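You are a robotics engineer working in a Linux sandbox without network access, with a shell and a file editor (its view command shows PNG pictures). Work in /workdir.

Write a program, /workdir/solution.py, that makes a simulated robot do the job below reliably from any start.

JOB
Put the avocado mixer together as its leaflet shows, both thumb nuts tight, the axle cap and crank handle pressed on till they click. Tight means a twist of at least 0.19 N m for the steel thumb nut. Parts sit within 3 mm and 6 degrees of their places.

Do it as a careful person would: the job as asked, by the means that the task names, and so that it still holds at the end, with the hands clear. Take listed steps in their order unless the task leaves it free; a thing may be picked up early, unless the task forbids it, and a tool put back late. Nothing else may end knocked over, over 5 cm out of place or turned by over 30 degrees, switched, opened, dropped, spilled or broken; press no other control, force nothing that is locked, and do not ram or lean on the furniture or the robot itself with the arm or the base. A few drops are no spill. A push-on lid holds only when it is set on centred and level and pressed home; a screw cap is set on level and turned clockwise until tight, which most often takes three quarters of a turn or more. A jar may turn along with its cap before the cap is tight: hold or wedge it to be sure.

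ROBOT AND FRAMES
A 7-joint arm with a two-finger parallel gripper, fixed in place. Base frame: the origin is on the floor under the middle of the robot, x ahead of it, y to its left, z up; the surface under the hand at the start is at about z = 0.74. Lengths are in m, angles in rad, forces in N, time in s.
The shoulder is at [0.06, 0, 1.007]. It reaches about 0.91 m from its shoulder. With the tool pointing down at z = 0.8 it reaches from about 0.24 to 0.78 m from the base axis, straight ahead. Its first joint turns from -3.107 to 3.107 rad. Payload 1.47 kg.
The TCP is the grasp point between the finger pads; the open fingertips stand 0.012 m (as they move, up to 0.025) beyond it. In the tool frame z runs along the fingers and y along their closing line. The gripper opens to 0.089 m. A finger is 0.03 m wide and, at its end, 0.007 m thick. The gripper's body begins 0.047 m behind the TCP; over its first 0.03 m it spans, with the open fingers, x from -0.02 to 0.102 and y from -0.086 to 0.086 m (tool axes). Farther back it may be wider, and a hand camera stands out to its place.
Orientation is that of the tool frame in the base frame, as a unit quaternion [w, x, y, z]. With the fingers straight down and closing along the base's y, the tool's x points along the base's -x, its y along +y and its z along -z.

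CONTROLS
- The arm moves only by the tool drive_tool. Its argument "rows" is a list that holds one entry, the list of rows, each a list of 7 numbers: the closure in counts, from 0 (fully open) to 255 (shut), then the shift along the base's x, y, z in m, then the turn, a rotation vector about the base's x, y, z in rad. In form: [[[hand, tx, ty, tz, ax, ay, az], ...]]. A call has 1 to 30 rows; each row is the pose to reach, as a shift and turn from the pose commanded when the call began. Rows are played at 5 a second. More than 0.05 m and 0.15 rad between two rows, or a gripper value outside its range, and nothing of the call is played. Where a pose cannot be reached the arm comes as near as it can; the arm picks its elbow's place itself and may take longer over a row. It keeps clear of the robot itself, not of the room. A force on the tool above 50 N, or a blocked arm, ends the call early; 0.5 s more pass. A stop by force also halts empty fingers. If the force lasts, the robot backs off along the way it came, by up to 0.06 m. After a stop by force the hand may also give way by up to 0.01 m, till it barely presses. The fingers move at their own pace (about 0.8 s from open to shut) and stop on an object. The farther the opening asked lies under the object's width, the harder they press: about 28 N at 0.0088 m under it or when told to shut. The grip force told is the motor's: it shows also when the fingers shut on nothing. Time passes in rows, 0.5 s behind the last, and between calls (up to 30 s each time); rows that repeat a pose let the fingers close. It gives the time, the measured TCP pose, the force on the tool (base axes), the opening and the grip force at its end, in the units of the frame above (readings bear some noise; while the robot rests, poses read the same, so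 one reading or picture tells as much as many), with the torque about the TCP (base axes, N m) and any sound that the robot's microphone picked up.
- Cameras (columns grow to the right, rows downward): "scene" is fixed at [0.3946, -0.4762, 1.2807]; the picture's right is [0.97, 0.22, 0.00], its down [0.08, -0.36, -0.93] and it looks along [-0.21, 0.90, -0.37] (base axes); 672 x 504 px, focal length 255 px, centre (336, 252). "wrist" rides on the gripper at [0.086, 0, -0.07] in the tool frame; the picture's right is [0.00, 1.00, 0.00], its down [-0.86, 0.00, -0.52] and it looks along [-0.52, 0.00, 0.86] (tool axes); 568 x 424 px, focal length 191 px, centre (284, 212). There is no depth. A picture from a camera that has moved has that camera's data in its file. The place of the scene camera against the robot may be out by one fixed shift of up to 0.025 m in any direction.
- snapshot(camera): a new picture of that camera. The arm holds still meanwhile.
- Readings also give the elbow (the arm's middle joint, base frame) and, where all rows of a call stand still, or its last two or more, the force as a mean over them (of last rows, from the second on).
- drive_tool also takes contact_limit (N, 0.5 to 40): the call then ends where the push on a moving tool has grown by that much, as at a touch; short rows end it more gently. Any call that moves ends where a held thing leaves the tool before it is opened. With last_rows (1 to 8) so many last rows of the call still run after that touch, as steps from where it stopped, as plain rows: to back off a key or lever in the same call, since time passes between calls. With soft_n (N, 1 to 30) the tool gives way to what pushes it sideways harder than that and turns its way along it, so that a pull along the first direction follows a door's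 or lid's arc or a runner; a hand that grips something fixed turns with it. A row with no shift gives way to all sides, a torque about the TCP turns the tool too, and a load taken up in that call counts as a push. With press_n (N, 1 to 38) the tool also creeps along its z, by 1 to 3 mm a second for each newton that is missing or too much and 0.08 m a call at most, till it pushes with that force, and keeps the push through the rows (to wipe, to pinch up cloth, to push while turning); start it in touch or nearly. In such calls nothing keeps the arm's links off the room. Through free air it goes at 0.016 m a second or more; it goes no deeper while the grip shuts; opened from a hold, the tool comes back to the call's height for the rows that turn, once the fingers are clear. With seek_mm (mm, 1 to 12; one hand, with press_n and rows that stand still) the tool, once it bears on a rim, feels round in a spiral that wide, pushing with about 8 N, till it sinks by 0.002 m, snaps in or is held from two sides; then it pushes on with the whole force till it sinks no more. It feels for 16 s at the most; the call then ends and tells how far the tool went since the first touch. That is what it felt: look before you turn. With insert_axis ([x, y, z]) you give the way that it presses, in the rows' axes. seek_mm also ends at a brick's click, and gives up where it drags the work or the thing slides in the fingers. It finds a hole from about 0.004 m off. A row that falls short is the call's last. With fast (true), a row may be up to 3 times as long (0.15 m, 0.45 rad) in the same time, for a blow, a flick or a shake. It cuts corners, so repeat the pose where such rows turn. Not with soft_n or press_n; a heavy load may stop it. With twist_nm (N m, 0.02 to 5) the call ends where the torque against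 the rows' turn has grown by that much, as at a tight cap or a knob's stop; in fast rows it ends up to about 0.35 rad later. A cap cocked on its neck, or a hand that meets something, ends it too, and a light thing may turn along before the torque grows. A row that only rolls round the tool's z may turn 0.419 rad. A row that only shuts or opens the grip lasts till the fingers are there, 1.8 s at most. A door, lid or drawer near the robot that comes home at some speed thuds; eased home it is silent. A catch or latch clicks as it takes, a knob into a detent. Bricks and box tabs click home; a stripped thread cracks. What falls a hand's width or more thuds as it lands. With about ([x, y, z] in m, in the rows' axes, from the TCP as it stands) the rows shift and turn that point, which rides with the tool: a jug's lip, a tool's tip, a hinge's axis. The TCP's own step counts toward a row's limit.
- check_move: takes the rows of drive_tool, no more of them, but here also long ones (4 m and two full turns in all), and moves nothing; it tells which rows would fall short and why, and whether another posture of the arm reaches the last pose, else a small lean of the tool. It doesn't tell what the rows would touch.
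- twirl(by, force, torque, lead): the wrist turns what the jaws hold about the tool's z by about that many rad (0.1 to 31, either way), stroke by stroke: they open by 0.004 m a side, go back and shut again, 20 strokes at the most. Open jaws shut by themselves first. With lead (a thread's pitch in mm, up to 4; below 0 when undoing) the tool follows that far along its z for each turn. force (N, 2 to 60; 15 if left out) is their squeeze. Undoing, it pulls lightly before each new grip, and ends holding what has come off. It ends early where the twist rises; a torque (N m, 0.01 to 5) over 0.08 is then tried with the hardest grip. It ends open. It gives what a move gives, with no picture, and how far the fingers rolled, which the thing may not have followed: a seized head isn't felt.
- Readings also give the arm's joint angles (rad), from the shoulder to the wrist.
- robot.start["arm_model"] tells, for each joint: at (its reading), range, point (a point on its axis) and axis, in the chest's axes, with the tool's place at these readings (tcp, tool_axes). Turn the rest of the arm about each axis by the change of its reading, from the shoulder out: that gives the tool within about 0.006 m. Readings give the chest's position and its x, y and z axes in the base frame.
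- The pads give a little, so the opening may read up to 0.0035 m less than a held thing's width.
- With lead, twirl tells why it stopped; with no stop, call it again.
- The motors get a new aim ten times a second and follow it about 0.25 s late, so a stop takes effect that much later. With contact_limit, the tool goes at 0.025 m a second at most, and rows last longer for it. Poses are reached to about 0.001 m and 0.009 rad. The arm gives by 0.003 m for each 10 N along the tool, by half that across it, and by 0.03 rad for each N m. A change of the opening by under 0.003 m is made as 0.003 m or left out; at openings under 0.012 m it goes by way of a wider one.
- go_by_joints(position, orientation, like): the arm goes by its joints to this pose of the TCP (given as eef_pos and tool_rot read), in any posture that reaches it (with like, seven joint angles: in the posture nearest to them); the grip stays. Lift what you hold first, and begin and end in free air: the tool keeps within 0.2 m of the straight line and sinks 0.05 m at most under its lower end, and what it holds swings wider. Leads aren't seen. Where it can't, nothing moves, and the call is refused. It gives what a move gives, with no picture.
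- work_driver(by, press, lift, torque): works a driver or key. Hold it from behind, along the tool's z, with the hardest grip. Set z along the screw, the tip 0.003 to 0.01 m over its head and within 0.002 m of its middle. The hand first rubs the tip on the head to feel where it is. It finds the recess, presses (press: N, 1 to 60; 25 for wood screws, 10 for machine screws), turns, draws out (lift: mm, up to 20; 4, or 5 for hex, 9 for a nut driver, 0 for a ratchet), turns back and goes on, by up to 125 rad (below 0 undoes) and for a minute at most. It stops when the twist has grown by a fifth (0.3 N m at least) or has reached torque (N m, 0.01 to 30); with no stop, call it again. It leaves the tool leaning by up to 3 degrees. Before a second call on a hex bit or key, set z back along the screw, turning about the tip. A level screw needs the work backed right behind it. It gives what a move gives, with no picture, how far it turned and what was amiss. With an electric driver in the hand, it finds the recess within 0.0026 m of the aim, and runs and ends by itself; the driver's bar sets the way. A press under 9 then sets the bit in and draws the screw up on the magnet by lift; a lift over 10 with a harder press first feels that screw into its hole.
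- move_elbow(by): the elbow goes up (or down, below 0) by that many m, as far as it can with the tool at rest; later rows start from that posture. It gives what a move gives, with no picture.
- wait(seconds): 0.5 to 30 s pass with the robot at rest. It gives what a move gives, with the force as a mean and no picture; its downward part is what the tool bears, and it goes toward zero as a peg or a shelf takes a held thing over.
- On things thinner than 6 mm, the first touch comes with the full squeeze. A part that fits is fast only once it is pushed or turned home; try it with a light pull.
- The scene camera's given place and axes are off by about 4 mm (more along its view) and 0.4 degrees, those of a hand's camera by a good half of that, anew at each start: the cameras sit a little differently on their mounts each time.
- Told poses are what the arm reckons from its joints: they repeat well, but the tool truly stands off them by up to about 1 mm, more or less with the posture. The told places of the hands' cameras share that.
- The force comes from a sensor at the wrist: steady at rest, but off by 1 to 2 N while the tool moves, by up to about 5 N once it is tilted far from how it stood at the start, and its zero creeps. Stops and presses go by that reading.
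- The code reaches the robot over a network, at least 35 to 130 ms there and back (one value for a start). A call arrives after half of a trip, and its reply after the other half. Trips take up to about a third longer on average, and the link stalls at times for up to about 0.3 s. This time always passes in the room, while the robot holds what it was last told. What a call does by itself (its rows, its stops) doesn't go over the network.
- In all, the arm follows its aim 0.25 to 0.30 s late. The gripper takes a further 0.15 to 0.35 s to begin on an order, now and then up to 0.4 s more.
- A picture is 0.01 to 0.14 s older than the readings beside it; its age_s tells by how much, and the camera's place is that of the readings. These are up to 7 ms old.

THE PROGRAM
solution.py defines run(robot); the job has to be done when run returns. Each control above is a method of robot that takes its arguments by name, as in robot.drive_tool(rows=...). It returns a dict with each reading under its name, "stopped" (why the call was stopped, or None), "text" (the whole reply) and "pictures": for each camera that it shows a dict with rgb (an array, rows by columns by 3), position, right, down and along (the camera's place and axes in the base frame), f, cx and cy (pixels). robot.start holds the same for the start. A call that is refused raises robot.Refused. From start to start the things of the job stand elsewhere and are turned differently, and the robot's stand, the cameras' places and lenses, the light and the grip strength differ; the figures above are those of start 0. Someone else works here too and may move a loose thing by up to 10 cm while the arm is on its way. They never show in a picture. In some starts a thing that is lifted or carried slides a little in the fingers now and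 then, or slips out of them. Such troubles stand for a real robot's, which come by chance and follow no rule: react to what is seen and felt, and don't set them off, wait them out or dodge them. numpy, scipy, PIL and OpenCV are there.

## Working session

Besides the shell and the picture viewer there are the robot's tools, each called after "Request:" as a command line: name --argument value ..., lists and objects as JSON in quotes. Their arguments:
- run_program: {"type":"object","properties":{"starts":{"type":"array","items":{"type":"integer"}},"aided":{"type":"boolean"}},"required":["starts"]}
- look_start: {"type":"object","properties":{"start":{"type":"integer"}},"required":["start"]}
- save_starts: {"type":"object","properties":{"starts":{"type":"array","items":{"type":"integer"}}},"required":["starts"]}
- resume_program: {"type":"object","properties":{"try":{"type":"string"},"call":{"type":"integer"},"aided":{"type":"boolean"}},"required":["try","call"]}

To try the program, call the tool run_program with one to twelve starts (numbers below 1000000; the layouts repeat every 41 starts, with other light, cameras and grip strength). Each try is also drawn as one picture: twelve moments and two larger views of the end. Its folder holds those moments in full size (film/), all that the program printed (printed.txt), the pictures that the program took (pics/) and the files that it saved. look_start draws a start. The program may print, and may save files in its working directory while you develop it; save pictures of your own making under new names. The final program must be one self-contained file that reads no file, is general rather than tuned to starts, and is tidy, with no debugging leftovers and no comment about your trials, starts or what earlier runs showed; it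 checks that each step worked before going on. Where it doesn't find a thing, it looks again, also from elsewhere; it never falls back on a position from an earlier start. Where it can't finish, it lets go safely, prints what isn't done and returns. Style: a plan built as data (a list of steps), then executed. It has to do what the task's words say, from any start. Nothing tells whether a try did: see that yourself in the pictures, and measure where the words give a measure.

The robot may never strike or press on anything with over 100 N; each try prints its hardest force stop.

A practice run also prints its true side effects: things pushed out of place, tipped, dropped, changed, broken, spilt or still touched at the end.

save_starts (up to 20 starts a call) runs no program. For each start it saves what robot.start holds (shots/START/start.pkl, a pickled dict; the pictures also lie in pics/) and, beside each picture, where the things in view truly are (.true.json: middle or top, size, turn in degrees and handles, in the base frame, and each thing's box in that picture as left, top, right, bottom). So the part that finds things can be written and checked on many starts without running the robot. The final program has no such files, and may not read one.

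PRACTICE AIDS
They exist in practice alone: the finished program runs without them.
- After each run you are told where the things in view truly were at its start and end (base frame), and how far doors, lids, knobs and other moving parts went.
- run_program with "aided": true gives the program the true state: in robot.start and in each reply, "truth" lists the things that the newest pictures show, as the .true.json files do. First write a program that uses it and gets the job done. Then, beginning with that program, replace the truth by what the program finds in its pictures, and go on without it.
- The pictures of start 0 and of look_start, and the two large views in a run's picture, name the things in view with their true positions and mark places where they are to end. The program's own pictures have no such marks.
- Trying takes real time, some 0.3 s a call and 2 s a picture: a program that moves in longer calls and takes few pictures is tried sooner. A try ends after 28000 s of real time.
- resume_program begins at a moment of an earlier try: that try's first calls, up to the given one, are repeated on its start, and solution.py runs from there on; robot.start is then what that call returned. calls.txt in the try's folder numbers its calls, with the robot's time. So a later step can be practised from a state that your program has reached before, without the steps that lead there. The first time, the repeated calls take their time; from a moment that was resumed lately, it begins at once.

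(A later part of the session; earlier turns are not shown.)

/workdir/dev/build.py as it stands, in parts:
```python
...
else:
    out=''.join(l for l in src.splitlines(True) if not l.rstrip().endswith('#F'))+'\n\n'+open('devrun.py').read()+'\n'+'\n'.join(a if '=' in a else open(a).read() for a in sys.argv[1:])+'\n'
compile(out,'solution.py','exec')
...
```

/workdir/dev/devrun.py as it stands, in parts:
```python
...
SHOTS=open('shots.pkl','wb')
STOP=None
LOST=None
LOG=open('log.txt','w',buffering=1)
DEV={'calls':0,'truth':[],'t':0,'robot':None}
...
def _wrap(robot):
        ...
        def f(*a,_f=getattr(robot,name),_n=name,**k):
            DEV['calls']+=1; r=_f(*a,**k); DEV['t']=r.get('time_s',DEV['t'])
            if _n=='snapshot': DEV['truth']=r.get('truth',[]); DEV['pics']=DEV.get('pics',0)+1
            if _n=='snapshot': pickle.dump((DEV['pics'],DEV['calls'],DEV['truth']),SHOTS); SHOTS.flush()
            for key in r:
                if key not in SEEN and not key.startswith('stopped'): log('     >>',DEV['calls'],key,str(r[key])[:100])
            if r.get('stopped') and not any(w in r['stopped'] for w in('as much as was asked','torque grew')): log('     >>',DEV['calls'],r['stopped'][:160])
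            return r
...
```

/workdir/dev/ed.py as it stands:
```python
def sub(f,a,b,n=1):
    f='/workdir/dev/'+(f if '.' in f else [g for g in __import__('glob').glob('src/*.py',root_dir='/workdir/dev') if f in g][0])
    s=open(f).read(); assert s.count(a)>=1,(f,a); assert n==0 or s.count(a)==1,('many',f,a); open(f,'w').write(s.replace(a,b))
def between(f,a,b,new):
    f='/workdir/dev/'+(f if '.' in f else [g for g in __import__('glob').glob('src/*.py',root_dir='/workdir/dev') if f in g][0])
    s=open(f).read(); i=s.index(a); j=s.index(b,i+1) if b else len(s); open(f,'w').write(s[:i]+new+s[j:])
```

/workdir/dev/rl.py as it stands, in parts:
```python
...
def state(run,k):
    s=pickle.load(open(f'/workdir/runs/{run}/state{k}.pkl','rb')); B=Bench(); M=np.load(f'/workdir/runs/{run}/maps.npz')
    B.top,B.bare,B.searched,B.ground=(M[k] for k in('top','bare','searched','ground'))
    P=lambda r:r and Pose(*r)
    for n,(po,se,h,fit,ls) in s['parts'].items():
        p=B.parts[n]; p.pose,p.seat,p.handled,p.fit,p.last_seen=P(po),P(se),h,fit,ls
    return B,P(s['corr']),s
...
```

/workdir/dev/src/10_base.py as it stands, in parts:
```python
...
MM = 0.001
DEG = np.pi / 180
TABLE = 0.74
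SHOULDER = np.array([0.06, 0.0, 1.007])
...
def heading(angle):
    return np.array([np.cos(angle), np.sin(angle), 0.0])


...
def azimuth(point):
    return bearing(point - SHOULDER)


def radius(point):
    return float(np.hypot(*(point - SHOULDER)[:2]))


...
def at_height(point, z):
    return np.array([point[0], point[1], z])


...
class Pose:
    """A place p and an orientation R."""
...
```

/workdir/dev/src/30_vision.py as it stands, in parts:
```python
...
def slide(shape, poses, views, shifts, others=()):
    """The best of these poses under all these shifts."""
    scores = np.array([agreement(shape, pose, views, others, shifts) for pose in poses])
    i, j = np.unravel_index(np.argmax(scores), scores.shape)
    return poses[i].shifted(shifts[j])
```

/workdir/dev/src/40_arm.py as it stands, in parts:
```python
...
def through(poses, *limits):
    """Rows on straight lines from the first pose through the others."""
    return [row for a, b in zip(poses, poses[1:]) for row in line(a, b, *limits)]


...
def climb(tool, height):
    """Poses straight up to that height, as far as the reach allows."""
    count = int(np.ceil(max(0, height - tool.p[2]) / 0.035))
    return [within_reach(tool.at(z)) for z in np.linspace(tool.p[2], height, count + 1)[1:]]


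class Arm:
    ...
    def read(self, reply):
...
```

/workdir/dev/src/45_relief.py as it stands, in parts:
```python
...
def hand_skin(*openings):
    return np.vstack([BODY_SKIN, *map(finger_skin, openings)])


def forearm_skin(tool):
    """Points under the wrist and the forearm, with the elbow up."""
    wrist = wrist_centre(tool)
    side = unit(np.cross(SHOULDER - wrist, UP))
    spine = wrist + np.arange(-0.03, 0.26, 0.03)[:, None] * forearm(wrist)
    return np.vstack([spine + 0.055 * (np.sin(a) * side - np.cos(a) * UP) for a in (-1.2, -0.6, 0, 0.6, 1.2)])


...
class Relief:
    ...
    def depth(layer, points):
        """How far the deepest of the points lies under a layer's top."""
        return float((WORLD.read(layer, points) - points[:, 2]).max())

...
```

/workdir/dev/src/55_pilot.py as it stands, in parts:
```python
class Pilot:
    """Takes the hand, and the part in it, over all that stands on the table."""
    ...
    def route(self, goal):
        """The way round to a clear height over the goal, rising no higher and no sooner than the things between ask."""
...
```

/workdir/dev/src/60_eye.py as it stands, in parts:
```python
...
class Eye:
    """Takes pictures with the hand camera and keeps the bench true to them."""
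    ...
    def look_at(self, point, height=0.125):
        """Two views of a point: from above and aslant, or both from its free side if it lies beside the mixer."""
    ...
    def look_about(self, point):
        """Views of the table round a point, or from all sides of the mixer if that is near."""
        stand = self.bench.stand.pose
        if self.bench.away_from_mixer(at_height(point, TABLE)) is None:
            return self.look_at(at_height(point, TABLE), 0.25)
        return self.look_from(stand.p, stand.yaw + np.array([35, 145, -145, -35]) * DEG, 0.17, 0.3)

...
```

View /tmp/a.png

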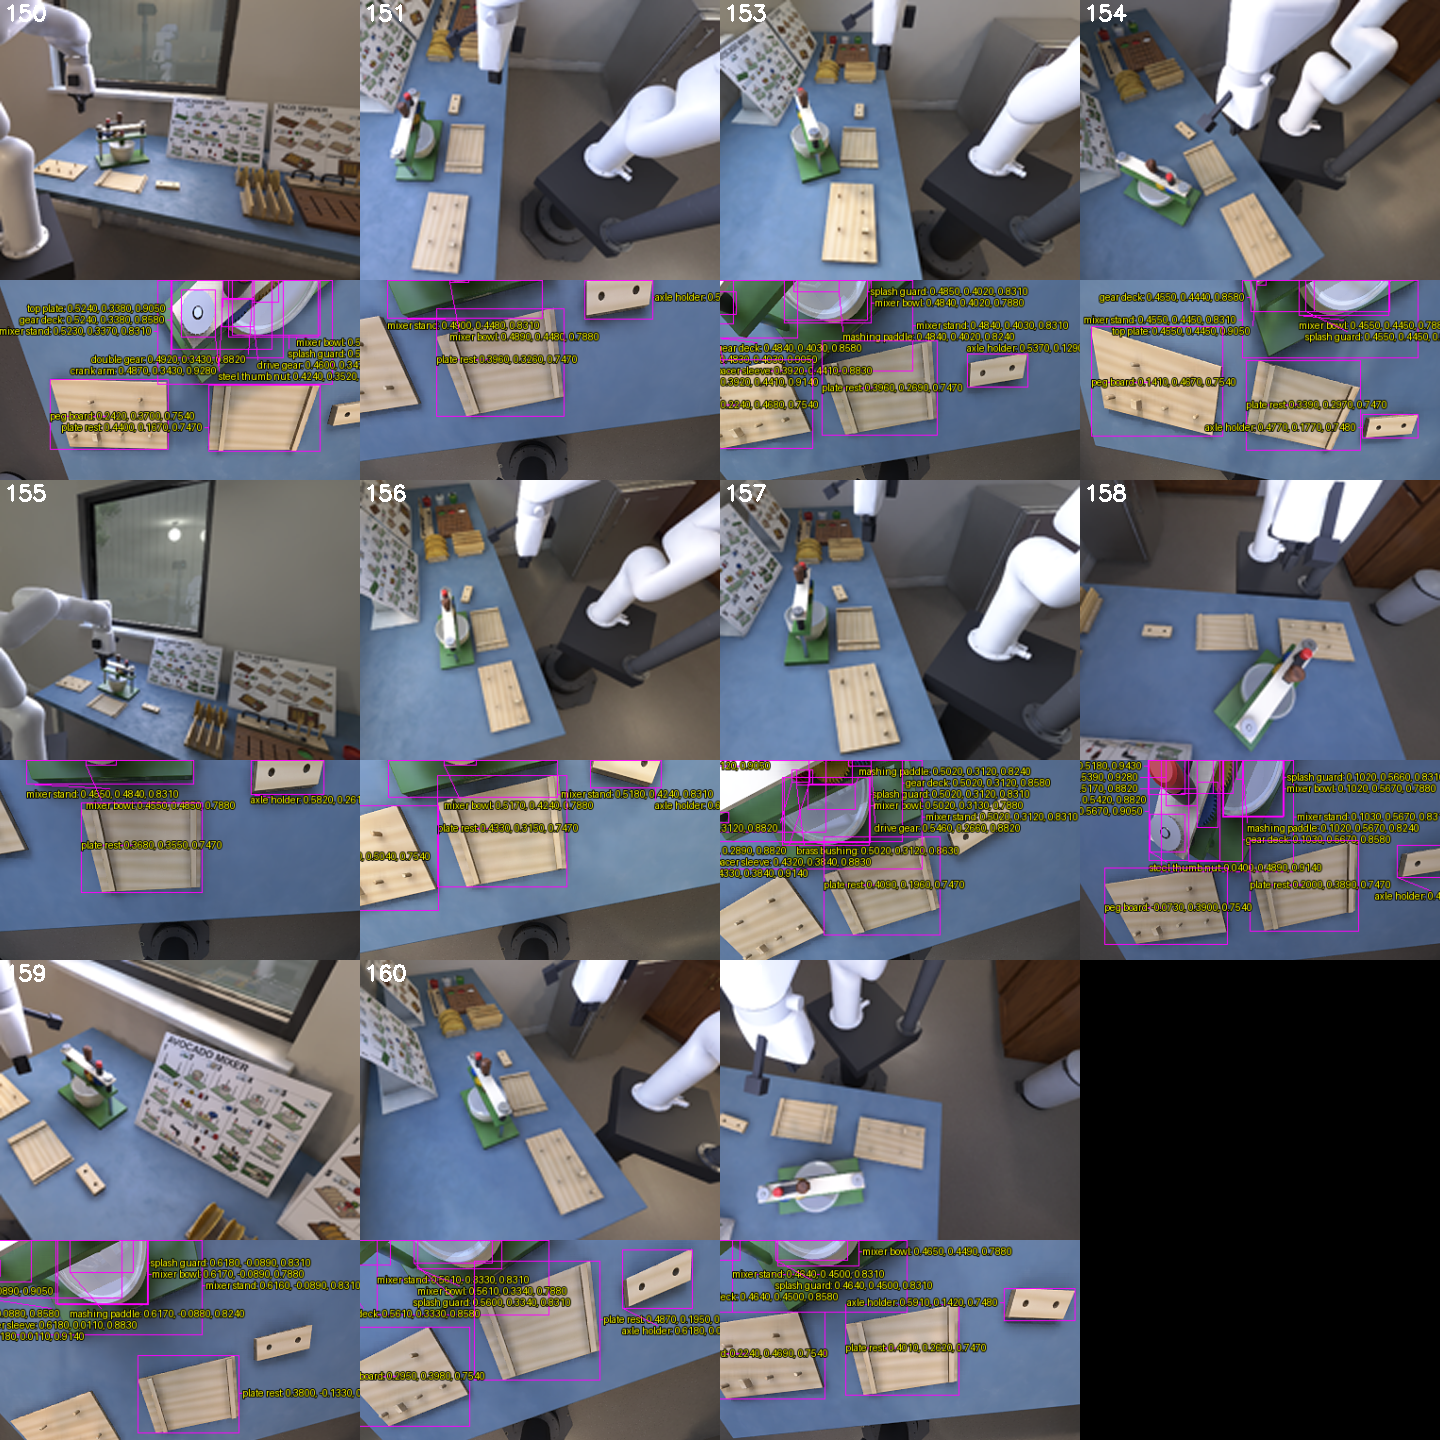

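```bash
cd /workdir/dev; cat src/40_arm.py; grep -n -B6 -A3 "blocked" ../runs/050_start98/log.txt | cut -c1-170 | head -24; grep -l "arm was blocked" ../runs/*/log.txt ../runs/*/printed.txt
```

```text
# ---------------------------------------------------------------- the arm

class Trouble(Exception):
    """Something did not go as planned; the step may be tried again."""


class OutOfReach(Trouble):
    """The arm could not follow a move in the posture that it is in."""


FULL_OPENING = 88.8 * MM
UPPER_ARM, FOREARM = 0.298, 0.351
ARM_NEAR, ARM_REACH = 0.16, 0.64
WRIST_RANGE = 2.7
SWEEP = 116 * DEG
MASTS, MAST_GAP = np.array([[-0.12, 0.16, 0], [-0.12, -0.16, 0]]), 0.215
CEILING = 1.15
DOWN_STIFFNESS, SIDE_STIFFNESS = 2400, 6700


def fingertip(opening):
    """How far the fingertips stand beyond the TCP."""
    return np.sqrt(0.054 ** 2 - (opening / 2 - 0.009) ** 2) - 0.0286


def hand_shape(opening):
    """The fingers and the gripper's body in the tool frame."""
    half, tip = opening / 2 / MM, fingertip(opening) / MM
    blocks = box(-28, 28, -53, 53, -155, -47)
    for side in (1, -1):
        for thickness, z0, z1 in ((7, tip - 15, tip), (15, tip - 50, tip - 15), (46, tip - 85, tip - 42)):
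            blocks += box(-15.5, 15.5, *sorted((side * half, side * (half + thickness))), z0, z1)
    return Shape(blocks, spacing=6)


def lean_of(tool):
    """The rotation that leans a tool from straight down, and its yaw before that."""
    lean = turn_between(-UP, tool.axis)
    return lean, bearing(lean.T @ tool.R[:, 0])


def wrist_turn(tool):
    return wrap(lean_of(tool)[1] - azimuth(tool.p))


def wrist_centre(tool):
    return tool.p - 0.247 * tool.axis - 0.076 * lean_of(tool)[0] @ heading(azimuth(tool.p))


def stretch(tool):
    return np.linalg.norm(wrist_centre(tool) - SHOULDER)


def standoff(tool):
    """How far the wrist stands out from the robot's body."""
    return (wrist_centre(tool) - SHOULDER) @ heading(azimuth(tool.p))


def oversweep(tool):
    """By what angle the wrist is swung too far round, to where the camera's mast may stand in the arm's way."""
    angle = azimuth(wrist_centre(tool))
    return angle - np.clip(angle, -SWEEP, SWEEP)


def forearm(wrist):
    """The direction from the wrist to the elbow, with the elbow up."""
    span, back = min(np.linalg.norm(wrist - SHOULDER), UPPER_ARM + FOREARM), unit(SHOULDER - wrist)
    bend = np.arccos(np.clip((span ** 2 + FOREARM ** 2 - UPPER_ARM ** 2) / (2 * span * FOREARM), -1, 1))
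    return turn(unit(np.cross(back, UP)) * bend) @ back


def wrist_suits(tool):
    """Whether the wrist stays well bent, so that it can't flip over, and the last joint within its range."""
    ahead, roll = -forearm(wrist_centre(tool)) @ tool.R, wrist_turn(tool)
    swing = wrap(bearing(ahead) - roll)
    return ahead[2] < np.cos(20 * DEG) and abs(swing) < 75 * DEG and max(abs(roll), abs(roll + swing)) < WRIST_RANGE


def off_masts(tool):
    """The shift that takes the wrist far enough from where the camera's mast may stand."""
    away = min((flat(wrist_centre(tool) - mast) for mast in MASTS), key=np.linalg.norm)
    return unit(away) * max(0, MAST_GAP - np.linalg.norm(away))


def clear_of_masts(tool):
    return not oversweep(tool) and not off_masts(tool).any()


def reachable(tool):
    """Whether the arm can work in that pose: neither too far out nor too near the robot's body."""
    return stretch(tool) < ARM_REACH and standoff(tool) > ARM_NEAR and clear_of_masts(tool) and wrist_suits(tool)


def line(start, goal, step=0.045, swing=0.14):
    count = int(max(1, np.ceil(np.linalg.norm(goal.p - start.p) / step), np.ceil(start.angle_to(goal) / swing)))
    return [start.towards(goal, (i + 1) / count) for i in range(count)]


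def through(poses, *limits):
    """Rows on straight lines from the first pose through the others."""
    return [row for a, b in zip(poses, poses[1:]) for row in line(a, b, *limits)]


def arc(start, goal):
    """Poses round the shoulder that keep the last joint within its range."""
    def polar(tool):
        return np.r_[azimuth(tool.p), radius(tool.p), tool.p[2], wrist_turn(tool),
                     turn_vector(lean_of(tool)[0]) @ turn(UP * azimuth(tool.p))]

    a, b = polar(start), polar(goal)
    change = np.abs(b - a)
    count = int(max(1, np.ceil(np.linalg.norm(change[:3] * (max(a[1], b[1]), 1, 1)) / 0.044),
                    np.ceil((change[0] + change[3] + 1.5 * np.linalg.norm(change[4:])) / 0.14)))
    poses = []
    for az, r, z, roll, *lean in np.linspace(a, b, count + 1)[1:]:
        level = pointing_down(at_height(SHOULDER + r * heading(az), z), az + roll)
        poses.append(level.turned(turn(UP * az) @ lean))
    return poses


def within_reach(tool):
    """The pose, swung back, pushed out or drawn in as far as the reach asks."""
    tool = tool.turned(-UP * oversweep(tool), SHOULDER)
    tool = tool.shifted(off_masts(tool))
    outward = heading(azimuth(tool.p))
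    tool = tool.shifted(max(0, ARM_NEAR - standoff(tool)) * outward)
    while stretch(tool) > ARM_REACH and radius(tool.p) > 0.3:
        tool = tool.shifted(-0.004 * outward)
    return tool


def climb(tool, height):
    """Poses straight up to that height, as far as the reach allows."""
    count = int(np.ceil(max(0, height - tool.p[2]) / 0.035))
    return [within_reach(tool.at(z)) for z in np.linspace(tool.p[2], height, count + 1)[1:]]


class Arm:
    """Drives the tool to absolute poses and keeps track of the pose last commanded."""

    def __init__(self, robot):
        self.robot = robot
        self.closure = self.settled = self.held_width = 0
        self.clicked = False
        self.read(robot.start)
        self.aim = self.here

    def read(self, reply):
        w, x, y, z = reply["tool_rot"]
        self.reply, self.stop = reply, str(reply.get("stopped") or "")
        self.here = Pose(reply["eef_pos"], Rotation.from_quat([x, y, z, w]).as_matrix())
        self.opening = reply["gripper_width"]
        self.force = np.array(reply.get("mean force", reply["wrist_force"]))
        self.torque = np.array(reply["ft_torque"])
        self.clicked |= any(sound in str(reply.get("heard")) for sound in ("snap", "click"))
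        return reply

    def play(self, poses, **options):
        """Plays poses as rows. Returns whether all of them were reached."""
        for first in range(0, len(poses), 30):
            chunk, start = poses[first:first + 30], self.aim
            rows = [[self.closure, *map(float, pose.p - start.p), *map(float, turn_vector(pose.R @ start.R.T))]
                    for pose in chunk]
            reply = self.read(self.robot.drive_tool(rows=[rows], **options))
            self.aim = chunk[-1]
            ended = bool(self.stop or "short by" in reply["text"] or "press_n" in options)
            if ended:
                self.aim = self.stopped_at([start, *chunk]) if "row's line" in self.stop else self.here
                self.settled = 0
            self.check_grip()
            if ended:
                return False
        return True

    def check_grip(self):
        if self.held_width and "left the tool" in self.stop:
            self.opening = self.robot.wait(seconds=1.0)["gripper_width"]
        if self.opening < self.held_width - 2.5 * MM:
            self.held_width = 0
            raise Trouble("it slipped out of the fingers")

    def stopped_at(self, path):
        nearest = []
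        for a, b in zip(path, path[1:]):
            way = np.r_[b.p - a.p, 0.05 * turn_vector(b.R @ a.R.T)]
            gone = np.r_[self.here.p - a.p, 0.05 * turn_vector(self.here.R @ a.R.T)]
            share = np.clip(gone @ way / max(way @ way, 1e-12), 0, 1)
            nearest.append((np.linalg.norm(gone - share * way), a.towards(b, share)))
        return min(nearest, key=lambda entry: entry[0])[1]

    def follow(self, poses):
        """A move through free air. Its end tells more of the commanded pose, which is in doubt after a stop."""
        if not self.play(poses):
            if self.stop:
                raise Trouble(f"the arm was {self.stop}")
            if np.linalg.norm(self.here.p - poses[-1].p) > 4 * MM or self.here.angle_to(poses[-1]) > 0.05:
                raise OutOfReach("the arm did not get there")
        self.settled += 1
        slack = np.linalg.norm(self.here.p - self.aim.p) > 2 * MM or self.here.angle_to(self.aim) > 0.015
        self.aim = self.aim.towards(self.here, 0.7 if slack else max(0.12, 1 / (self.settled + 1)))

    def move(self, *poses):
        self.follow(through([self.aim, *poses]))

    def touch(self, goal, force, via=(), stride=5 * MM):
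        """Goes towards the goal until the push grows by that force. Returns whether it got there."""
        return self.play(through([self.aim, *via, goal], stride, 0.05), contact_limit=force)

    def lift(self, height):
        """Straight up, gently. Returns whether the hand came free."""
        goal = within_reach(self.aim.shifted(UP * height))
        return any(self.touch(goal, 12) or not self.stop for _ in range(3))

    def push(self, force, zero):
        """One step towards pressing down with that force and none to the side."""
        load = self.force - zero
        step = 0.8 * flat(load) / SIDE_STIFFNESS - UP * (force - load[2]) / DOWN_STIFFNESS
        self.play([self.aim.shifted(step / 2)] + [self.aim.shifted(step)] * 4)

    def order_opening(self, opening):
        """The fingers will go to that opening with the next move."""
        self.closure = int(np.clip(round((89.5 * MM - opening) / (0.353 * MM)), 0, 255))
        self.opening, self.held_width = opening, 0

    def set_opening(self, opening):
        self.order_opening(opening)
        self.play([self.aim])

    def rest(self, seconds=0.5):
        self.read(self.robot.wait(seconds=seconds))
        return self.force

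    def unwind(self, angle):
        """Rolls the hand away from the end of the last joint's range."""
        last = self.reply["joint angles"][6]
        if abs(last) > 2:
            self.play(line(self.aim, self.aim.turned(-self.aim.axis * np.sign(last) * angle)))

    def reset_posture(self):
        """Rises high over the table and takes the usual posture there, at the first place that allows it."""
        for _ in range(3):
            if self.play(through([self.aim, *climb(self.aim, CEILING)])):
                break
            self.unwind(0.3)
        places = itertools.product((0, 0.5, -0.5, 1, -1), (0.42, 0.52, 0.34)) if self.here.p[2] > 1.03 else ()
        for swing, distance in places:
            outward = float(np.clip(azimuth(self.aim.p) + swing, -90 * DEG, 90 * DEG))
            goal = within_reach(pointing_down(at_height(SHOULDER + distance * heading(outward), CEILING), outward))
            quaternion = np.roll(Rotation.from_matrix(goal.R).as_quat(), 1)
            with suppress(self.robot.Refused):
                self.read(self.robot.go_by_joints(position=goal.p.tolist(), orientation=quaternion.tolist(),
                                                  like=[outward, -0.3, 0, 1.8, 0, 1.6, 0]))
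                self.aim, self.settled = self.here, 0
                log("   NOTE reset", swing, distance, np.round(self.reply["joint angles"], 1))  #D
                return self.check_grip()

    def raise_elbow(self):
        if abs(self.reply["joint angles"][2]) > 0.5:
            with suppress(self.robot.Refused):
                self.read(self.robot.move_elbow(by=0.2))
21-   DRAG -1 [0.1049 0.5697] 57.3 [-0.0536  0.0131] tool 76
22-   stand jump 11.4 fit 0.63
23-   DRAGGED [0.0727 0.564 ] 41.2
24-pulls 0 []
25-== 0 bowl call 71 t=152 cpu=35
26-     >> 74 stops so far 1
27:     >> 74 stopped in row 8: the arm was blocked (arm near the robot's body); the commanded pose is now the measured one
28:  TROUBLE the arm was stopped in row 8: the arm was blocked (arm near the robot's body); the commanded pose is now the measured one
29-     >> 75 stops so far 1
30-     >> 76 stops so far 1
31-     >> 78 stops so far 1
../runs/041_start35/log.txt
../runs/050_start98/log.txt
../runs/050_start98/printed.txt
../runs/060_start158/printed.txt
```

```bash
cd /workdir/dev; cat > e_tmp.py <<'E'
from ed import *
sub('devrun.py',"            for key in r:\n","            if _n!='snapshot': print(DEV['calls'],_n[:5],np.round(r['eef_pos'],3).tolist(),np.round(r['tool_rot'],3).tolist(),np.round(r['joint angles'],2).tolist(),np.round(r['elbow'],3).tolist(),np.round(r['wrist_force']).tolist(),str(r.get('stopped'))[:50],sep=';',file=TRACE)\n            for key in r:\n")
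sub('devrun.py',"STOP=None\n","TRACE=open('trace.txt','w',buffering=1)\nSTOP=None\n")
E
python e_tmp.py; cat > ../solution.py <<'E'
def run(robot):
    print(robot.start['text'][:1200])
    robot.snapshot(camera="scene"); robot.snapshot(camera="wrist")
E
head -75 ../runs/060_start158/calls.txt | awk '{printf "%s:%s:%s ", $1,$2,substr($4,1,4)}'; echo; sed -n 70,77p ../runs/050_start98/calls.txt
```

```text
1:1.0:driv 2:3.2:driv 3:7.2:driv 4:8.2:move 5:8.3:snap 6:9.7:driv 7:9.8:snap 8:11.1:driv 9:11.3:snap 10:12.6:driv 11:12.7:snap 12:18.9:driv 13:19.0:snap 14:20.9:driv 15:21.1:snap 16:23.0:driv 17:23.1:snap 18:25.0:driv 19:25.2:snap 20:27.1:driv 21:28.8:driv 22:29.7:driv 23:35.2:driv 24:36.2:move 25:36.3:snap 26:37.6:driv 27:38.6:move 28:38.7:snap 29:40.0:driv 30:40.2:snap 31:41.5:driv 32:41.6:snap 33:47.8:driv 34:47.9:snap 35:49.8:driv 36:50.0:snap 37:51.9:driv 38:52.1:snap 39:54.0:driv 40:54.1:snap 41:56.0:driv 42:56.2:snap 43:87.7:driv 44:87.8:snap 45:91.0:driv 46:91.2:snap 47:94.3:driv 48:94.4:snap 49:97.6:driv 50:97.7:snap 51:103.8:driv 52:103.9:snap 53:106.8:driv 54:107.0:snap 55:111.5:driv 56:115.2:driv 57:116.6:driv 58:117.8:wait 59:121.3:driv 60:123.0:driv 61:124.8:driv 62:128.3:driv 63:129.8:driv 64:130.0:snap 65:132.9:driv 66:133.0:snap 67:138.3:driv 68:142.0:driv 69:143.4:driv 70:144.5:wait 71:145.8:driv 72:147.5:driv 73:149.4:driv 74:152.7:driv 75:154.6:driv 
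70 151.6 s drive_tool
71 151.7 s snapshot
72 157.6 s drive_tool
73 157.6 s snapshot
74 159.8 s drive_tool
75 162.2 s drive_tool
76 164.2 s drive_tool
77 164.2 s snapshot
```

Request:
resume_program --try "050_start98" --call 74

```text
start 98: the program ran to its end; ended at 160 s after 2 calls; force stops 0; side effects: none; picture: runs/061_start98/film.png
truly, at the start (base frame, m): mixer stand middle [0.064, 0.594, 0.831], turned 78.0 degrees; mixer bowl middle [-0.113, 0.739, 0.778], turned -108.0 degrees; splash guard middle [0.241, 0.527, 0.751], turned 8.0 degrees; mashing paddle middle [-0.207, 0.418, 0.82], turned 0.0 degrees; gear deck middle [0.08, 0.412, 0.761], turned -3.0 degrees; top plate middle [0.075, 0.338, 0.758], turned -3.0 degrees; short axle middle [0.248, 0.376, 0.772], turned -2.0 degrees; crank axle middle [0.296, 0.374, 0.791], turned -2.0 degrees; brass bushing middle [0.427, 0.325, 0.749], turned -78.0 degrees; small gear middle [-0.047, 0.408, 0.749], turned -99.0 degrees; double gear middle [-0.197, 0.28, 0.758], turned 63.0 degrees; drive gear middle [-0.183, 0.608, 0.758], turned 161.0 degrees; spacer sleeve middle [0.422, 0.547, 0.759], turned -38.0 degrees; spacer sleeve middle [0.424, 0.269, 0.759], turned -152.0 degrees; crank arm middle [-0.074, 0.524, 0.755], turned -72.0 degrees; steel thumb nut middle [0.234, 0.322, 0.747], turned 148.0 degrees
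truly, at the end (base frame, m): mixer stand middle [0.073, 0.563, 0.831], turned 41.0 degrees; mixer bowl middle [-0.113, 0.739, 0.778], turned -108.0 degrees; splash guard middle [0.241, 0.527, 0.751], turned 8.0 degrees; mashing paddle middle [-0.207, 0.418, 0.82], turned 0.0 degrees; gear deck middle [0.079, 0.412, 0.761], turned -3.0 degrees; top plate middle [0.075, 0.338, 0.758], turned -3.0 degrees; short axle middle [0.248, 0.376, 0.772], turned -2.0 degrees; crank axle middle [0.296, 0.374, 0.791], turned -2.0 degrees; brass bushing middle [0.427, 0.325, 0.749], turned -78.0 degrees; small gear middle [-0.047, 0.408, 0.749], turned -99.0 degrees; double gear middle [-0.197, 0.28, 0.758], turned 63.0 degrees; drive gear middle [-0.183, 0.608, 0.758], turned 161.0 degrees; spacer sleeve middle [0.422, 0.547, 0.759], turned -38.0 degrees; spacer sleeve middle [0.424, 0.269, 0.759], turned -152.0 degrees; crank arm middle [-0.074, 0.524, 0.755], turned -72.0 degrees; steel thumb nut middle [0.234, 0.322, 0.747], turned 148.0 degrees
time_s: 159.8
eef_pos: [-0.1265, 0.6985, 0.8635]
tool_rot: [-0.065, 0.605, 0.794, 0.002]
wrist_force: [-0.3, -0.5, -0.2]
ft_torque: [0.09, -0.03, -0.01]
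gripper_width: 0.0294
gripper_force: 0.2
joint angles: [1.866, 0.974, -0.119, 0.902, 0.194, 1.169, -0.101]
elbow: [-0.0129, 0.2621, 1.129]
joints allow a turn about the tool's z of: [0.0, -3.142]
chest position: [-0.0001, 0.0, 1.0071]
chest axes: [[1.0, 0.0, 0.0], [0.0, 1.0, 0.0], [0.0, 0.0, 1.0]]
stops so far: 1
stopped in row 8: the arm was blocked (arm near the robot's body); the commanded pose is now the measured one
```

```bash
cd /workdir/dev; cp ../backup/final_v2.py ../solution.py; ls ../runs/061_start98/pics; cat ../runs/061_start98/pics/*scene.json | head -c 600; python - <<'E'
import cv2,glob
f=sorted(glob.glob('../runs/061_start98/pics/*scene.png'))[-1]
cv2.imwrite('/tmp/a.png',cv2.resize(cv2.imread(f),None,fx=1.5,fy=1.5))
E
```

```text
094_scene.json
094_scene.png
095_wrist.json
095_wrist.png
{"position": [0.3979, 0.6344, 1.2695], "right": [-0.9911, 0.1328, 0.0], "down": [0.1062, 0.7924, -0.6006], "along": [-0.0798, -0.5953, -0.7995], "f": 225.2, "cx": 336.0, "cy": 252.0, "age_s": 0.112}
```

View /tmp/a.png

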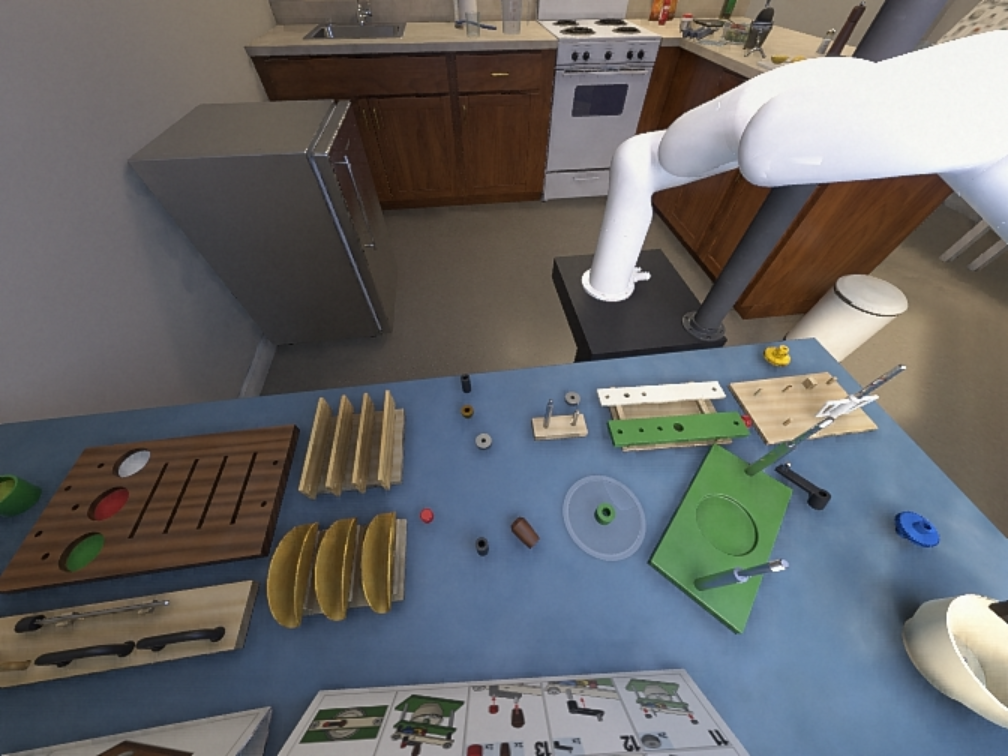

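```bash
cd /workdir/dev; grep -n "stops so far" ../runs/050_start98/log.txt | awk '{print $NF}' | uniq -c; grep -n -B3 -A3 "blocked" ../runs/041_start35/log.txt | cut -c1-150 | head; cat > ../solution.py <<'E'
def run(robot):
    print(robot.start['text'][:1200])
    robot.snapshot(camera="scene")
    import numpy as np
    from scipy.spatial.transform import Rotation as R
    p=np.array(robot.start['eef_pos']); s=np.array([.06,0,p[2]])
    rows=[[0,*(R.from_rotvec([0,0,a]).apply(p-s)+s-p).tolist(),0,0,a] for a in np.arange(1,9)*.035]
    print(robot.check_move(rows=[rows])['text'][:900])
E
```

```text
     96 1
    472 N
348-pulls 19 [(-1, 240), (-1, 180), (-1, 210)]
349-  TROUBLE there is no way to take it to its place
350-     >> 754 stops so far 1
351:     >> 754 stopped in row 5: the arm was blocked (arm near the robot's body); the commanded pose is now the measured one
352-     >> 755 stops so far 2
353:     >> 755 stopped in row 2: the arm was blocked (arm near the robot's body); the commanded pose is now the measured one
354-     >> 756 stops so far 3
355:     >> 756 stopped in row 2: the arm was blocked (arm near the robot's body); the commanded pose is now the measured one
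356-     >> 757 stops so far 3
357-     >> 759 stops so far 3
```

Request:
resume_program --try "060_start158" --call 20

```text
start 158: the program ran to its end; ended at 28 s after 2 calls; force stops 0; side effects: none; picture: runs/062_start158/film.png
truly, at the start (base frame, m): mixer stand middle [0.106, 0.61, 0.831], turned 83.0 degrees; mixer bowl middle [-0.074, 0.617, 0.778], turned -14.0 degrees; splash guard middle [0.391, 0.545, 0.751], turned 10.0 degrees; mashing paddle middle [-0.107, 0.418, 0.82], turned 0.0 degrees; gear deck middle [0.196, 0.427, 0.761], turned 6.0 degrees; top plate middle [0.203, 0.353, 0.758], turned 6.0 degrees; short axle middle [0.392, 0.41, 0.772], turned 2.0 degrees; crank axle middle [0.44, 0.411, 0.791], turned 2.0 degrees; brass bushing middle [0.304, 0.271, 0.749], turned -70.0 degrees; small gear middle [0.117, 0.271, 0.75], turned -163.0 degrees; double gear middle [0.024, 0.301, 0.758], turned -37.0 degrees; drive gear middle [0.193, 0.272, 0.758], turned -152.0 degrees; spacer sleeve middle [0.393, 0.657, 0.759], turned -9.0 degrees; spacer sleeve middle [0.511, 0.31, 0.759], turned 27.0 degrees; crank arm middle [-0.201, 0.341, 0.755], turned 89.0 degrees; steel thumb nut middle [0.501, 0.652, 0.747], turned 145.0 degrees
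truly, at the end (base frame, m): mixer stand middle [0.106, 0.61, 0.831], turned 83.0 degrees; mixer bowl middle [-0.074, 0.617, 0.778], turned -14.0 degrees; splash guard middle [0.391, 0.545, 0.751], turned 10.0 degrees; mashing paddle middle [-0.107, 0.418, 0.82], turned 0.0 degrees; gear deck middle [0.196, 0.427, 0.761], turned 6.0 degrees; top plate middle [0.203, 0.353, 0.758], turned 6.0 degrees; short axle middle [0.392, 0.41, 0.772], turned 2.0 degrees; crank axle middle [0.44, 0.411, 0.791], turned 2.0 degrees; brass bushing middle [0.304, 0.271, 0.749], turned -70.0 degrees; small gear middle [0.117, 0.271, 0.75], turned -163.0 degrees; double gear middle [0.024, 0.301, 0.758], turned -37.0 degrees; drive gear middle [0.193, 0.272, 0.758], turned -152.0 degrees; spacer sleeve middle [0.393, 0.657, 0.759], turned -9.0 degrees; spacer sleeve middle [0.511, 0.31, 0.759], turned 27.0 degrees; crank arm middle [-0.201, 0.341, 0.755], turned 89.0 degrees; steel thumb nut middle [0.501, 0.652, 0.747], turned 145.0 degrees
time_s: 27.1
eef_pos: [-0.1802, 0.5816, 1.0397]
tool_rot: [0.002, 0.981, 0.193, -0.003]
wrist_force: [-3.1, -1.3, -0.1]
ft_torque: [0.13, -0.28, 0.01]
gripper_width: 0.0888
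gripper_force: 0.2
joint angles: [1.798, 0.616, 0.283, 0.995, -0.154, 1.552, 1.644]
elbow: [-0.0021, 0.2021, 1.2171]
joints allow a turn about the tool's z of: [0.698, -4.887]
chest position: [-0.0005, -0.0001, 1.0069]
chest axes: [[1.0, 0.0002, 0.0005], [-0.0002, 1.0, 0.0002], [-0.0005, -0.0002, 1.0]]
stops so far: 1
stopped in row 6: the arm was blocked (arm near the robot's body); the commanded pose is now the measured one
every row is in reach
```

```bash
cd /workdir/dev; cp ../backup/final_v2.py ../solution.py; python - <<'E'
import cv2,glob
f=sorted(glob.glob('../runs/062_start158/pics/*scene.png'))[-1]
cv2.imwrite('/tmp/a.png',cv2.resize(cv2.imread(f),None,fx=1.5,fy=1.5))
E
```

```text
(no output)
```

View /tmp/a.png

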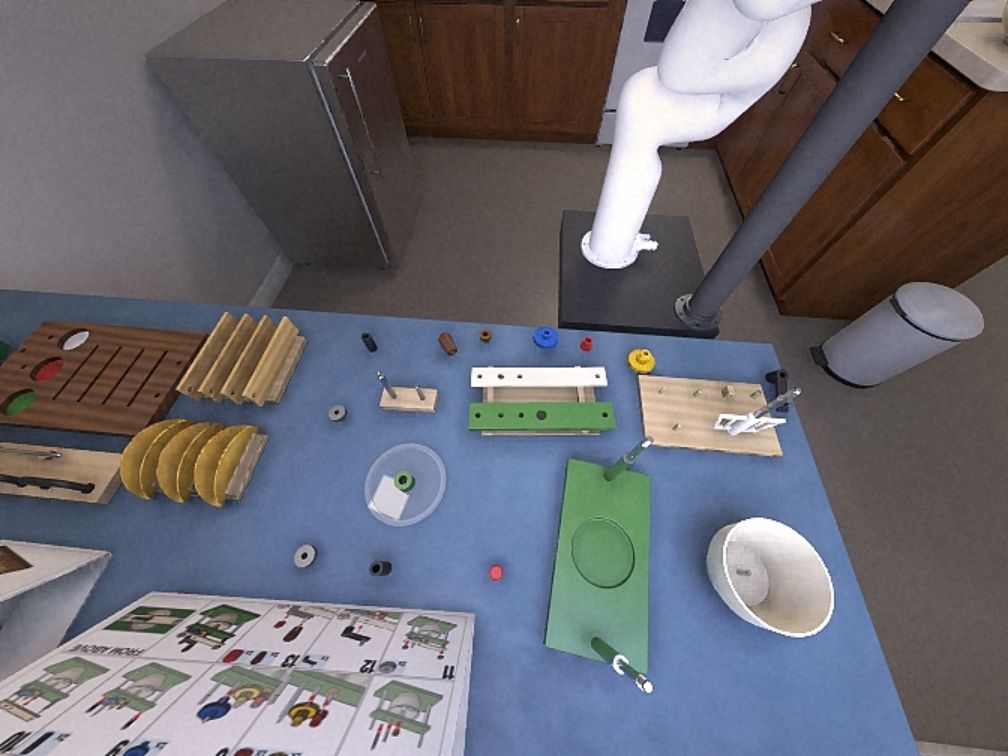

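```bash
cd /workdir/dev; cat > st.py <<'E'
import glob,re,collections
slip=collections.Counter(); slide=[]; n=0
for f in sorted(glob.glob('../runs/0[3-6]*/log.txt')):
    L=open(f).read().splitlines()
    if any('resumed' in l for l in L[:2]) or f.split('/')[2][:3] in('046',): continue
    n+=1; part=None
    for i,l in enumerate(L):
        m=re.match(r'== \d+ (.*) call',l)
        if m: part=m.group(1)
        if 'slipped out' in l:
            prev=[x for x in L[max(0,i-6):i] if '>>' not in x][-1].split()[0]
            slip[part,prev]+=1
        if l.strip().startswith('hold') and 'again' in l:
            a,b=map(float,l.split()[1:3])
            if b>1.1*a:
                nxt=[x for x in L[i+1:i+14] if 'TROUBLE' in x or x.startswith('==')][:1]
                slide.append((f.split('/')[2],part,l.strip()[5:60],(nxt or [''])[0][:40]))
print(n); print(sorted(slip.items()))
for s in slide: print(*s)
E
python st.py
```

```text
79
[(('bowl', 'picked'), 1), (('bushing', 'picked'), 2), (('cap', 'picked'), 1), (('crank axle', 'picked'), 4), (('double gear', 'picked'), 1), (('drive gear', 'picked'), 1), (('first nut', 'picked'), 6), (('first sleeve', 'picked'), 2), (('gear deck', 'picked'), 2), (('handle', 'picked'), 4), (('paddle', 'picked'), 2), (('second nut', 'picked'), 1), (('short axle', 'picked'), 1), (('splash guard', 'picked'), 3), (('top plate', 'picked'), 7), (('top plate', 'stand'), 2)]
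044_start71 crank axle 0.34 0.38 [-0.  0.  3.] [0. 0. 0.] again == 7 small gear call 264 t=464 cpu=48
044_start71 cap 0.17 0.40 [0. 0. 5.] [0. 0. 0.] again 
044_start72 gear deck 0.45 0.60 [ 0. -0.  3.] [0. 0. 0.] again 
044_start72 short axle 0.38 0.42 [ 0. -0.  5.] [0. 0. 0.] again == 6 crank axle call 255 t=445 cpu=46
044_start73 bowl 0.20 0.41 [-0.   0.3  6. ] [  0. -16.   0.] again 
044_start73 paddle 0.28 0.45 [ 0. -0.  6.] [ 0. -8.  0.] again 
044_start73 gear deck 0.26 0.41 [0. 0. 0.] [-0.  3.  0.] again 
044_start73 gear deck 0.33 0.53 [ 0. -0.  0.] [-0.  3.  0.] again 
044_start73 crank axle 0.31 0.35 [-0.  0.  4.] [0. 0. 0.] again == 7 small gear call 1091 t=1617 cpu=55
044_start75 first nut 0.46 0.73 [ 0. -0.  3.] [0. 0. 0.] again 
044_start77 bowl 0.61 0.74 [-0.  -0.2  3. ] [0. 0. 0.] again == 1 paddle call 75 t=140 cpu=29
044_start77 drive gear 0.31 0.36 [-0.  0.  3.] [0. 0. 0.] again 
044_start77 first nut 0.49 0.58 [-0. -0. -0.] [ 0.  8. -0.] again 
044_start78 second nut 0.42 0.53 [-0. -0. -0.] [-0. 10.  0.] again 
048_start106 bowl 0.39 0.45 [-0. -0. -0.] [-0. -6. -0.] again 
048_start106 paddle 0.36 0.54 [-0.9  0.   5.9] [0. 0. 0.] again == 2 splash guard call 233 t=457 cpu=54
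048_start85 second nut 0.33 0.45 [0. 0. 0.] [-0.  8.  0.] again 
048_start91 splash guard 0.34 0.61 [-0. -0.  4.] [0. 0. 0.] again 
048_start94 top plate 0.71 0.79 [-0. -0.  3.] [0. 0. 0.] again == 13 first nut call 461 t=824 cpu=97
048_start97 bowl 0.62 0.69 [ 0.  -0.2  3. ] [0. 0. 0.] again == 1 paddle call 57 t=117 cpu=27
048_start97 crank arm 0.36 0.47 [0.6 0.  4. ] [0. 0. 0.] again == 16 handle call 635 t=1072 cpu=59
050_start86 bowl 0.22 0.26 [ 0.  -0.3  6. ] [ 0. -6. -0.] again == 1 paddle call 132 t=280 cpu=50
050_start86 paddle 0.22 0.48 [ 0. -0.  6.] [  0. -20.  -0.] again == 2 splash guard call 161 t=325 cpu=52
050_start87 bowl 0.25 0.29 [ 0. -0. -0.] [  0. -16.   0.] again 
050_start87 short axle 0.31 0.52 [-0. -0.  6.] [ -0. -20.   0.] again 
050_start87 short axle 0.35 0.71 [0. 0. 0.] [ -0. -20.  -0.] again 
050_start89 bowl 0.54 0.63 [-0.  -0.2  3. ] [0. 0. 0.] again == 1 paddle call 70 t=151 cpu=34
050_start90 handle 0.41 0.58 [-0. -0. -4.] [0. 0. 0.] again 
050_start90 handle 0.40 0.59 [-0. -0. -5.] [0. 0. 0.] again   TROUBLE it does not go on
050_start92 short axle 0.39 0.43 [0. 0. 0.] [-0. -3. -0.] again 
050_start92 short axle 0.33 0.43 [0. 0. 0.] [  0. -13.  -0.] again == 6 crank axle call 320 t=544 cpu=52
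050_start95 drive gear 0.25 0.41 [-0.  0.  7.] [0. 0. 0.] again == 10 first sleeve call 422 t=796 cpu=96
058_start101 second nut 0.25 0.39 [0. 0. 0.] [ 0. 10.  0.] again 
058_start102 splash guard 0.51 0.65 [ 0. -0.  3.] [0. 0. 0.] again == 3 gear deck call 154 t=286 cpu=35
058_start105 bowl 0.34 0.48 [ 1.1 -0.2 -3.8] [0. 0. 0.] again == 1 paddle call 70 t=151 cpu=34
058_start105 short axle 0.40 0.45 [0. 0. 6.] [-0. -3.  0.] again 
058_start110 second nut 0.44 0.49 [-0.8 -0.   5.9] [ 0. 10.  0.] again 
058_start124 bowl 0.29 0.69 [-0.  -0.4  7. ] [0. 0. 0.] again == 1 paddle call 105 t=226 cpu=43
```

```bash
cd /workdir/dev; cat src/45_relief.py | sed -n 1,75p; cat > q17.py <<'E'
from rl import *
log=lambda *a:None
run=sys.argv[1]; B,c,s=state(run,9); B.parts['drive gear'].pose=None
class A: pass
arm=A(); arm.opening=0.0; arm.aim=arm.here=Pose(*s['aim'])
pilot=Pilot(arm,B); eye=Eye.__new__(Eye); eye.bench,eye.arm,eye.pilot=B,arm,pilot; eye.direction=s['direction']
relief=B.relief(); worst=[]
def shoot_from(tools):
    for tool in tools:
        way=pilot.route(tool); down=([tool]+climb(tool,way[-1].p[2]))[-2::-1]
        rows=through([arm.aim,*way,*down],.01,.05); skin=hand_skin(arm.opening)
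        d=[max(relief.depth(relief.exact,r(skin)),relief.depth(relief.exact,forearm_skin(r))) for r in rows]; k=int(np.argmax(d))
        worst.append((round(d[k]/MM),k,len(rows),rows[k].p.round(3).tolist(),round(180-rows[k].tilt/DEG),'%.2f'%radius(P)))
        arm.aim=tool
    return []
eye.shoot_from=shoot_from; rng=np.random.default_rng(1)
for i in range(150):
    P=at_height(SHOULDER+rng.uniform(.3,.89)*heading(azimuth(B.stand.pose.p)+rng.normal()*.35),TABLE+rng.choice([.02,.02,.03,.12,.2]))
    eye.look_at(P) if i%5 else eye.look_about(P)
for w in sorted(worst)[::-1][:10]: print(w)
E
python q17.py 058_start111
```

```text
# ---------------------------------------------------------------- room for the hand

def disc(r):
    return cv2.getStructuringElement(cv2.MORPH_ELLIPSE, (2 * r + 1, 2 * r + 1))


def box_skin(x0, x1, y0, y1, z0, z1, spacing):
    """Points all over a box's faces."""
    ticks = [np.linspace(a, b, int(np.ceil(abs(b - a) / spacing)) + 1) for a, b in ((x0, x1), (y0, y1), (z0, z1))]
    points = np.stack(np.meshgrid(*ticks), -1).reshape(-1, 3)
    return points[((points == (x0, y0, z0)) | (points == (x1, y1, z1))).any(1)] * MM


BODY_SKIN = np.vstack([box_skin(-29, 29, -54, 54, -120, -47, 9), box_skin(28, 112, -17, 17, -112, -64, 9),
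                       box_skin(-60, -28, -22, 22, -130, -83, 11), box_skin(-40, 40, -40, 40, -290, -120, 16)])


@functools.lru_cache(maxsize=100)
def finger_skin(opening):
    half, tip = opening / 2 / MM, fingertip(opening) / MM
    sections = ((0, 7, tip - 15, tip, 3.8), (0, 15, tip - 50, tip - 15, 5), (0, 32, tip - 62, tip - 45, 8),
                (0, 48, tip - 88, tip - 62, 8))
    return np.vstack([box_skin(-15, 15, side * (half + a), side * (half + b), z0, z1, spacing)
                      for side in (1, -1) for a, b, z0, z1, spacing in sections])


def hand_skin(*openings):
    return np.vstack([BODY_SKIN, *map(finger_skin, openings)])


def forearm_skin(tool):
    """Points under the wrist and the forearm, with the elbow up."""
    wrist = wrist_centre(tool)
    side = unit(np.cross(SHOULDER - wrist, UP))
    spine = wrist + np.arange(-0.03, 0.26, 0.03)[:, None] * forearm(wrist)
    return np.vstack([spine + 0.055 * (np.sin(a) * side - np.cos(a) * UP) for a in (-1.2, -0.6, 0, 0.6, 1.2)])


def footprint(corners):
    return cv2.convexHull(WORLD.cells(corners)[:, ::-1])


def distance_to(mask):
    return cv2.distanceTransform(np.uint8(mask == 0), cv2.DIST_L2, 5) * WORLD.step


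def covered(things):
    mask = np.zeros((WORLD.side, WORLD.side), np.uint8)
    for shape, pose in things:
        for block in shape.blocks:
            cv2.fillConvexPoly(mask, footprint(pose(np.vstack([block.low, block.high]))), 1)
    return mask


def sky(views, things, levels):
    """For each level, the cells through which some view sees bare table or one of the things."""
    empty = np.zeros((len(levels), WORLD.side, WORLD.side), bool)
    for view in views:
        bare = np.uint8(view.colours["table"] > 128) | cv2.dilate(view.outline(things), disc(2))
        bare = cv2.morphologyEx(bare * view.clear, cv2.MORPH_OPEN, disc(2))
        near = WORLD.nearness(view) > 0.65 ** -2
        for layer, level in zip(empty, levels):
            layer |= near & (WORLD.project(view, bare, TABLE + level) > 0)
    return empty


def table_top(views):
    """The cells within the outline of the blue table."""
    blue = cv2.morphologyEx(np.uint8(WORLD.shares(views, "table", [TABLE])[0] > 0.5), cv2.MORPH_OPEN, disc(3))
    _, labels, stats, _ = cv2.connectedComponentsWithStats(blue)
    areas = stats[1:, cv2.CC_STAT_AREA]
    top = np.zeros_like(blue)
    if len(areas):
(-12, 58, 95, [0.462, -0.222, 0.893], 0, '0.49')
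(-12, 58, 76, [0.57, -0.179, 0.981], 0, '0.55')
(-12, 52, 67, [0.576, -0.202, 0.981], 0, '0.55')
(-12, 50, 92, [0.585, -0.035, 0.963], 20, '0.85')
(-12, 50, 63, [0.576, -0.185, 0.981], 0, '0.64')
(-12, 46, 73, [0.556, -0.142, 0.944], 0, '0.66')
(-12, 43, 67, [0.569, -0.21, 0.981], 0, '0.52')
(-12, 41, 74, [0.586, -0.038, 0.962], 17, '0.38')
(-12, 40, 70, [0.58, -0.009, 0.959], 0, '0.67')
(-12, 39, 93, [0.465, -0.138, 0.893], 0, '0.45')
```

```bash
cd /workdir/dev; cat > ../solution.py <<'E'
def run(robot):
    print(robot.start['text'][:700])
    robot.snapshot(camera="wrist")
    r=robot.snapshot(camera="scene")
    print([(t['name'],t['centre'],t.get('tilt')) for t in r['truth'] if t['name'] in('drive gear','crank axle')])
E
```

```text
(no output)
```

Request:
resume_program --try "060_start152" --call 284 --aided true

```text
start 152: the program ran to its end; ended at 507 s after 2 calls; force stops 0; side effects: mixer drive is still touched; picture: runs/063_start152/film.png
truly, at the start (base frame, m): mixer stand middle [0.573, -0.127, 0.831], turned -96.0 degrees; mixer bowl middle [0.687, 0.09, 0.778], turned -23.0 degrees; splash guard middle [0.561, -0.332, 0.751], turned -93.0 degrees; mashing paddle middle [0.418, 0.157, 0.82], turned -90.0 degrees; gear deck middle [0.43, -0.145, 0.761], turned 100.0 degrees; top plate middle [0.373, -0.12, 0.758], turned -80.0 degrees; short axle middle [0.415, -0.319, 0.772], turned -98.0 degrees; crank axle middle [0.408, -0.367, 0.791], turned -98.0 degrees; brass bushing middle [0.537, -0.433, 0.749], turned -3.0 degrees; small gear middle [0.285, -0.048, 0.75], turned -78.0 degrees; double gear middle [0.285, 0.131, 0.758], turned -166.0 degrees; drive gear middle [0.408, 0.044, 0.768], turned -70.0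 degrees; spacer sleeve middle [0.584, -0.444, 0.759], turned -164.0 degrees; spacer sleeve middle [0.482, -0.448, 0.759], turned -108.0 degrees; crank arm middle [0.554, 0.07, 0.755], turned -45.0 degrees; steel thumb nut middle [0.36, -0.474, 0.747], turned -82.0 degrees
truly, at the end (base frame, m): mixer stand middle [0.573, -0.127, 0.831], turned -96.0 degrees; mixer bowl middle [0.574, -0.127, 0.788], turned -103.0 degrees; splash guard middle [0.574, -0.126, 0.831], turned -88.0 degrees; mashing paddle middle [0.573, -0.127, 0.824], turned -94.0 degrees; gear deck middle [0.573, -0.127, 0.858], turned -96.0 degrees; top plate middle [0.373, -0.12, 0.758], turned -80.0 degrees; short axle middle [0.57, -0.159, 0.88], turned -55.0 degrees; crank axle middle [0.567, -0.191, 0.899], turned -35.0 degrees; brass bushing middle [0.573, -0.127, 0.863], turned -9.0 degrees; small gear middle [0.573, -0.127, 0.882], turned -34.0 degrees; double gear middle [0.57, -0.159, 0.882], turned -112.0 degrees; drive gear middle [0.567, -0.191, 0.968], turned -96.0 degrees; spacer sleeve middle [0.584, -0.444, 0.759], turned -164.0 degrees; spacer sleeve middle [0.482, -0.448, 0.759], turned -108.0 degrees; crank arm middle [0.554, 0.07, 0.755], turned -45.0 degrees; steel thumb nut middle [0.36, -0.474, 0.747], turned -82.0 degrees
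time_s: 506.8
eef_pos: [0.5667, -0.1912, 1.008]
tool_rot: [0.0, 0.999, -0.051, 0.0]
wrist_force: [-0.5, 0.4, 0.2]
mean force: [-0.5, 0.48, 0.11]
ft_torque: [-0.06, -0.09, -0.01]
gripper_width: 0.0157
gripper_force: 27.5
joint angles: [0.009, 0.239, -0.421, 1.648, 0.101, 1.278, -0.328]
elbow: [0.1759, -0.02, 1.2801]
chest position: [-0.0001, 0.0, 1.007]
chest axes: [[1.0, 0.0, 0.0], [0.0, 1.0, 0.0], [0.0, 0.0, 1.0]]
[('crank axle', [0.567, -0.191, 0.899], 0), ('drive gear', [0.567, -0.191, 0.968], 0)]
```

```bash
cd /workdir/dev; cp ../backup/final_v2.py ../solution.py; ls ../runs/063_start152/pics
```

```text
325_wrist.json
325_wrist.png
326_scene.json
326_scene.png
```

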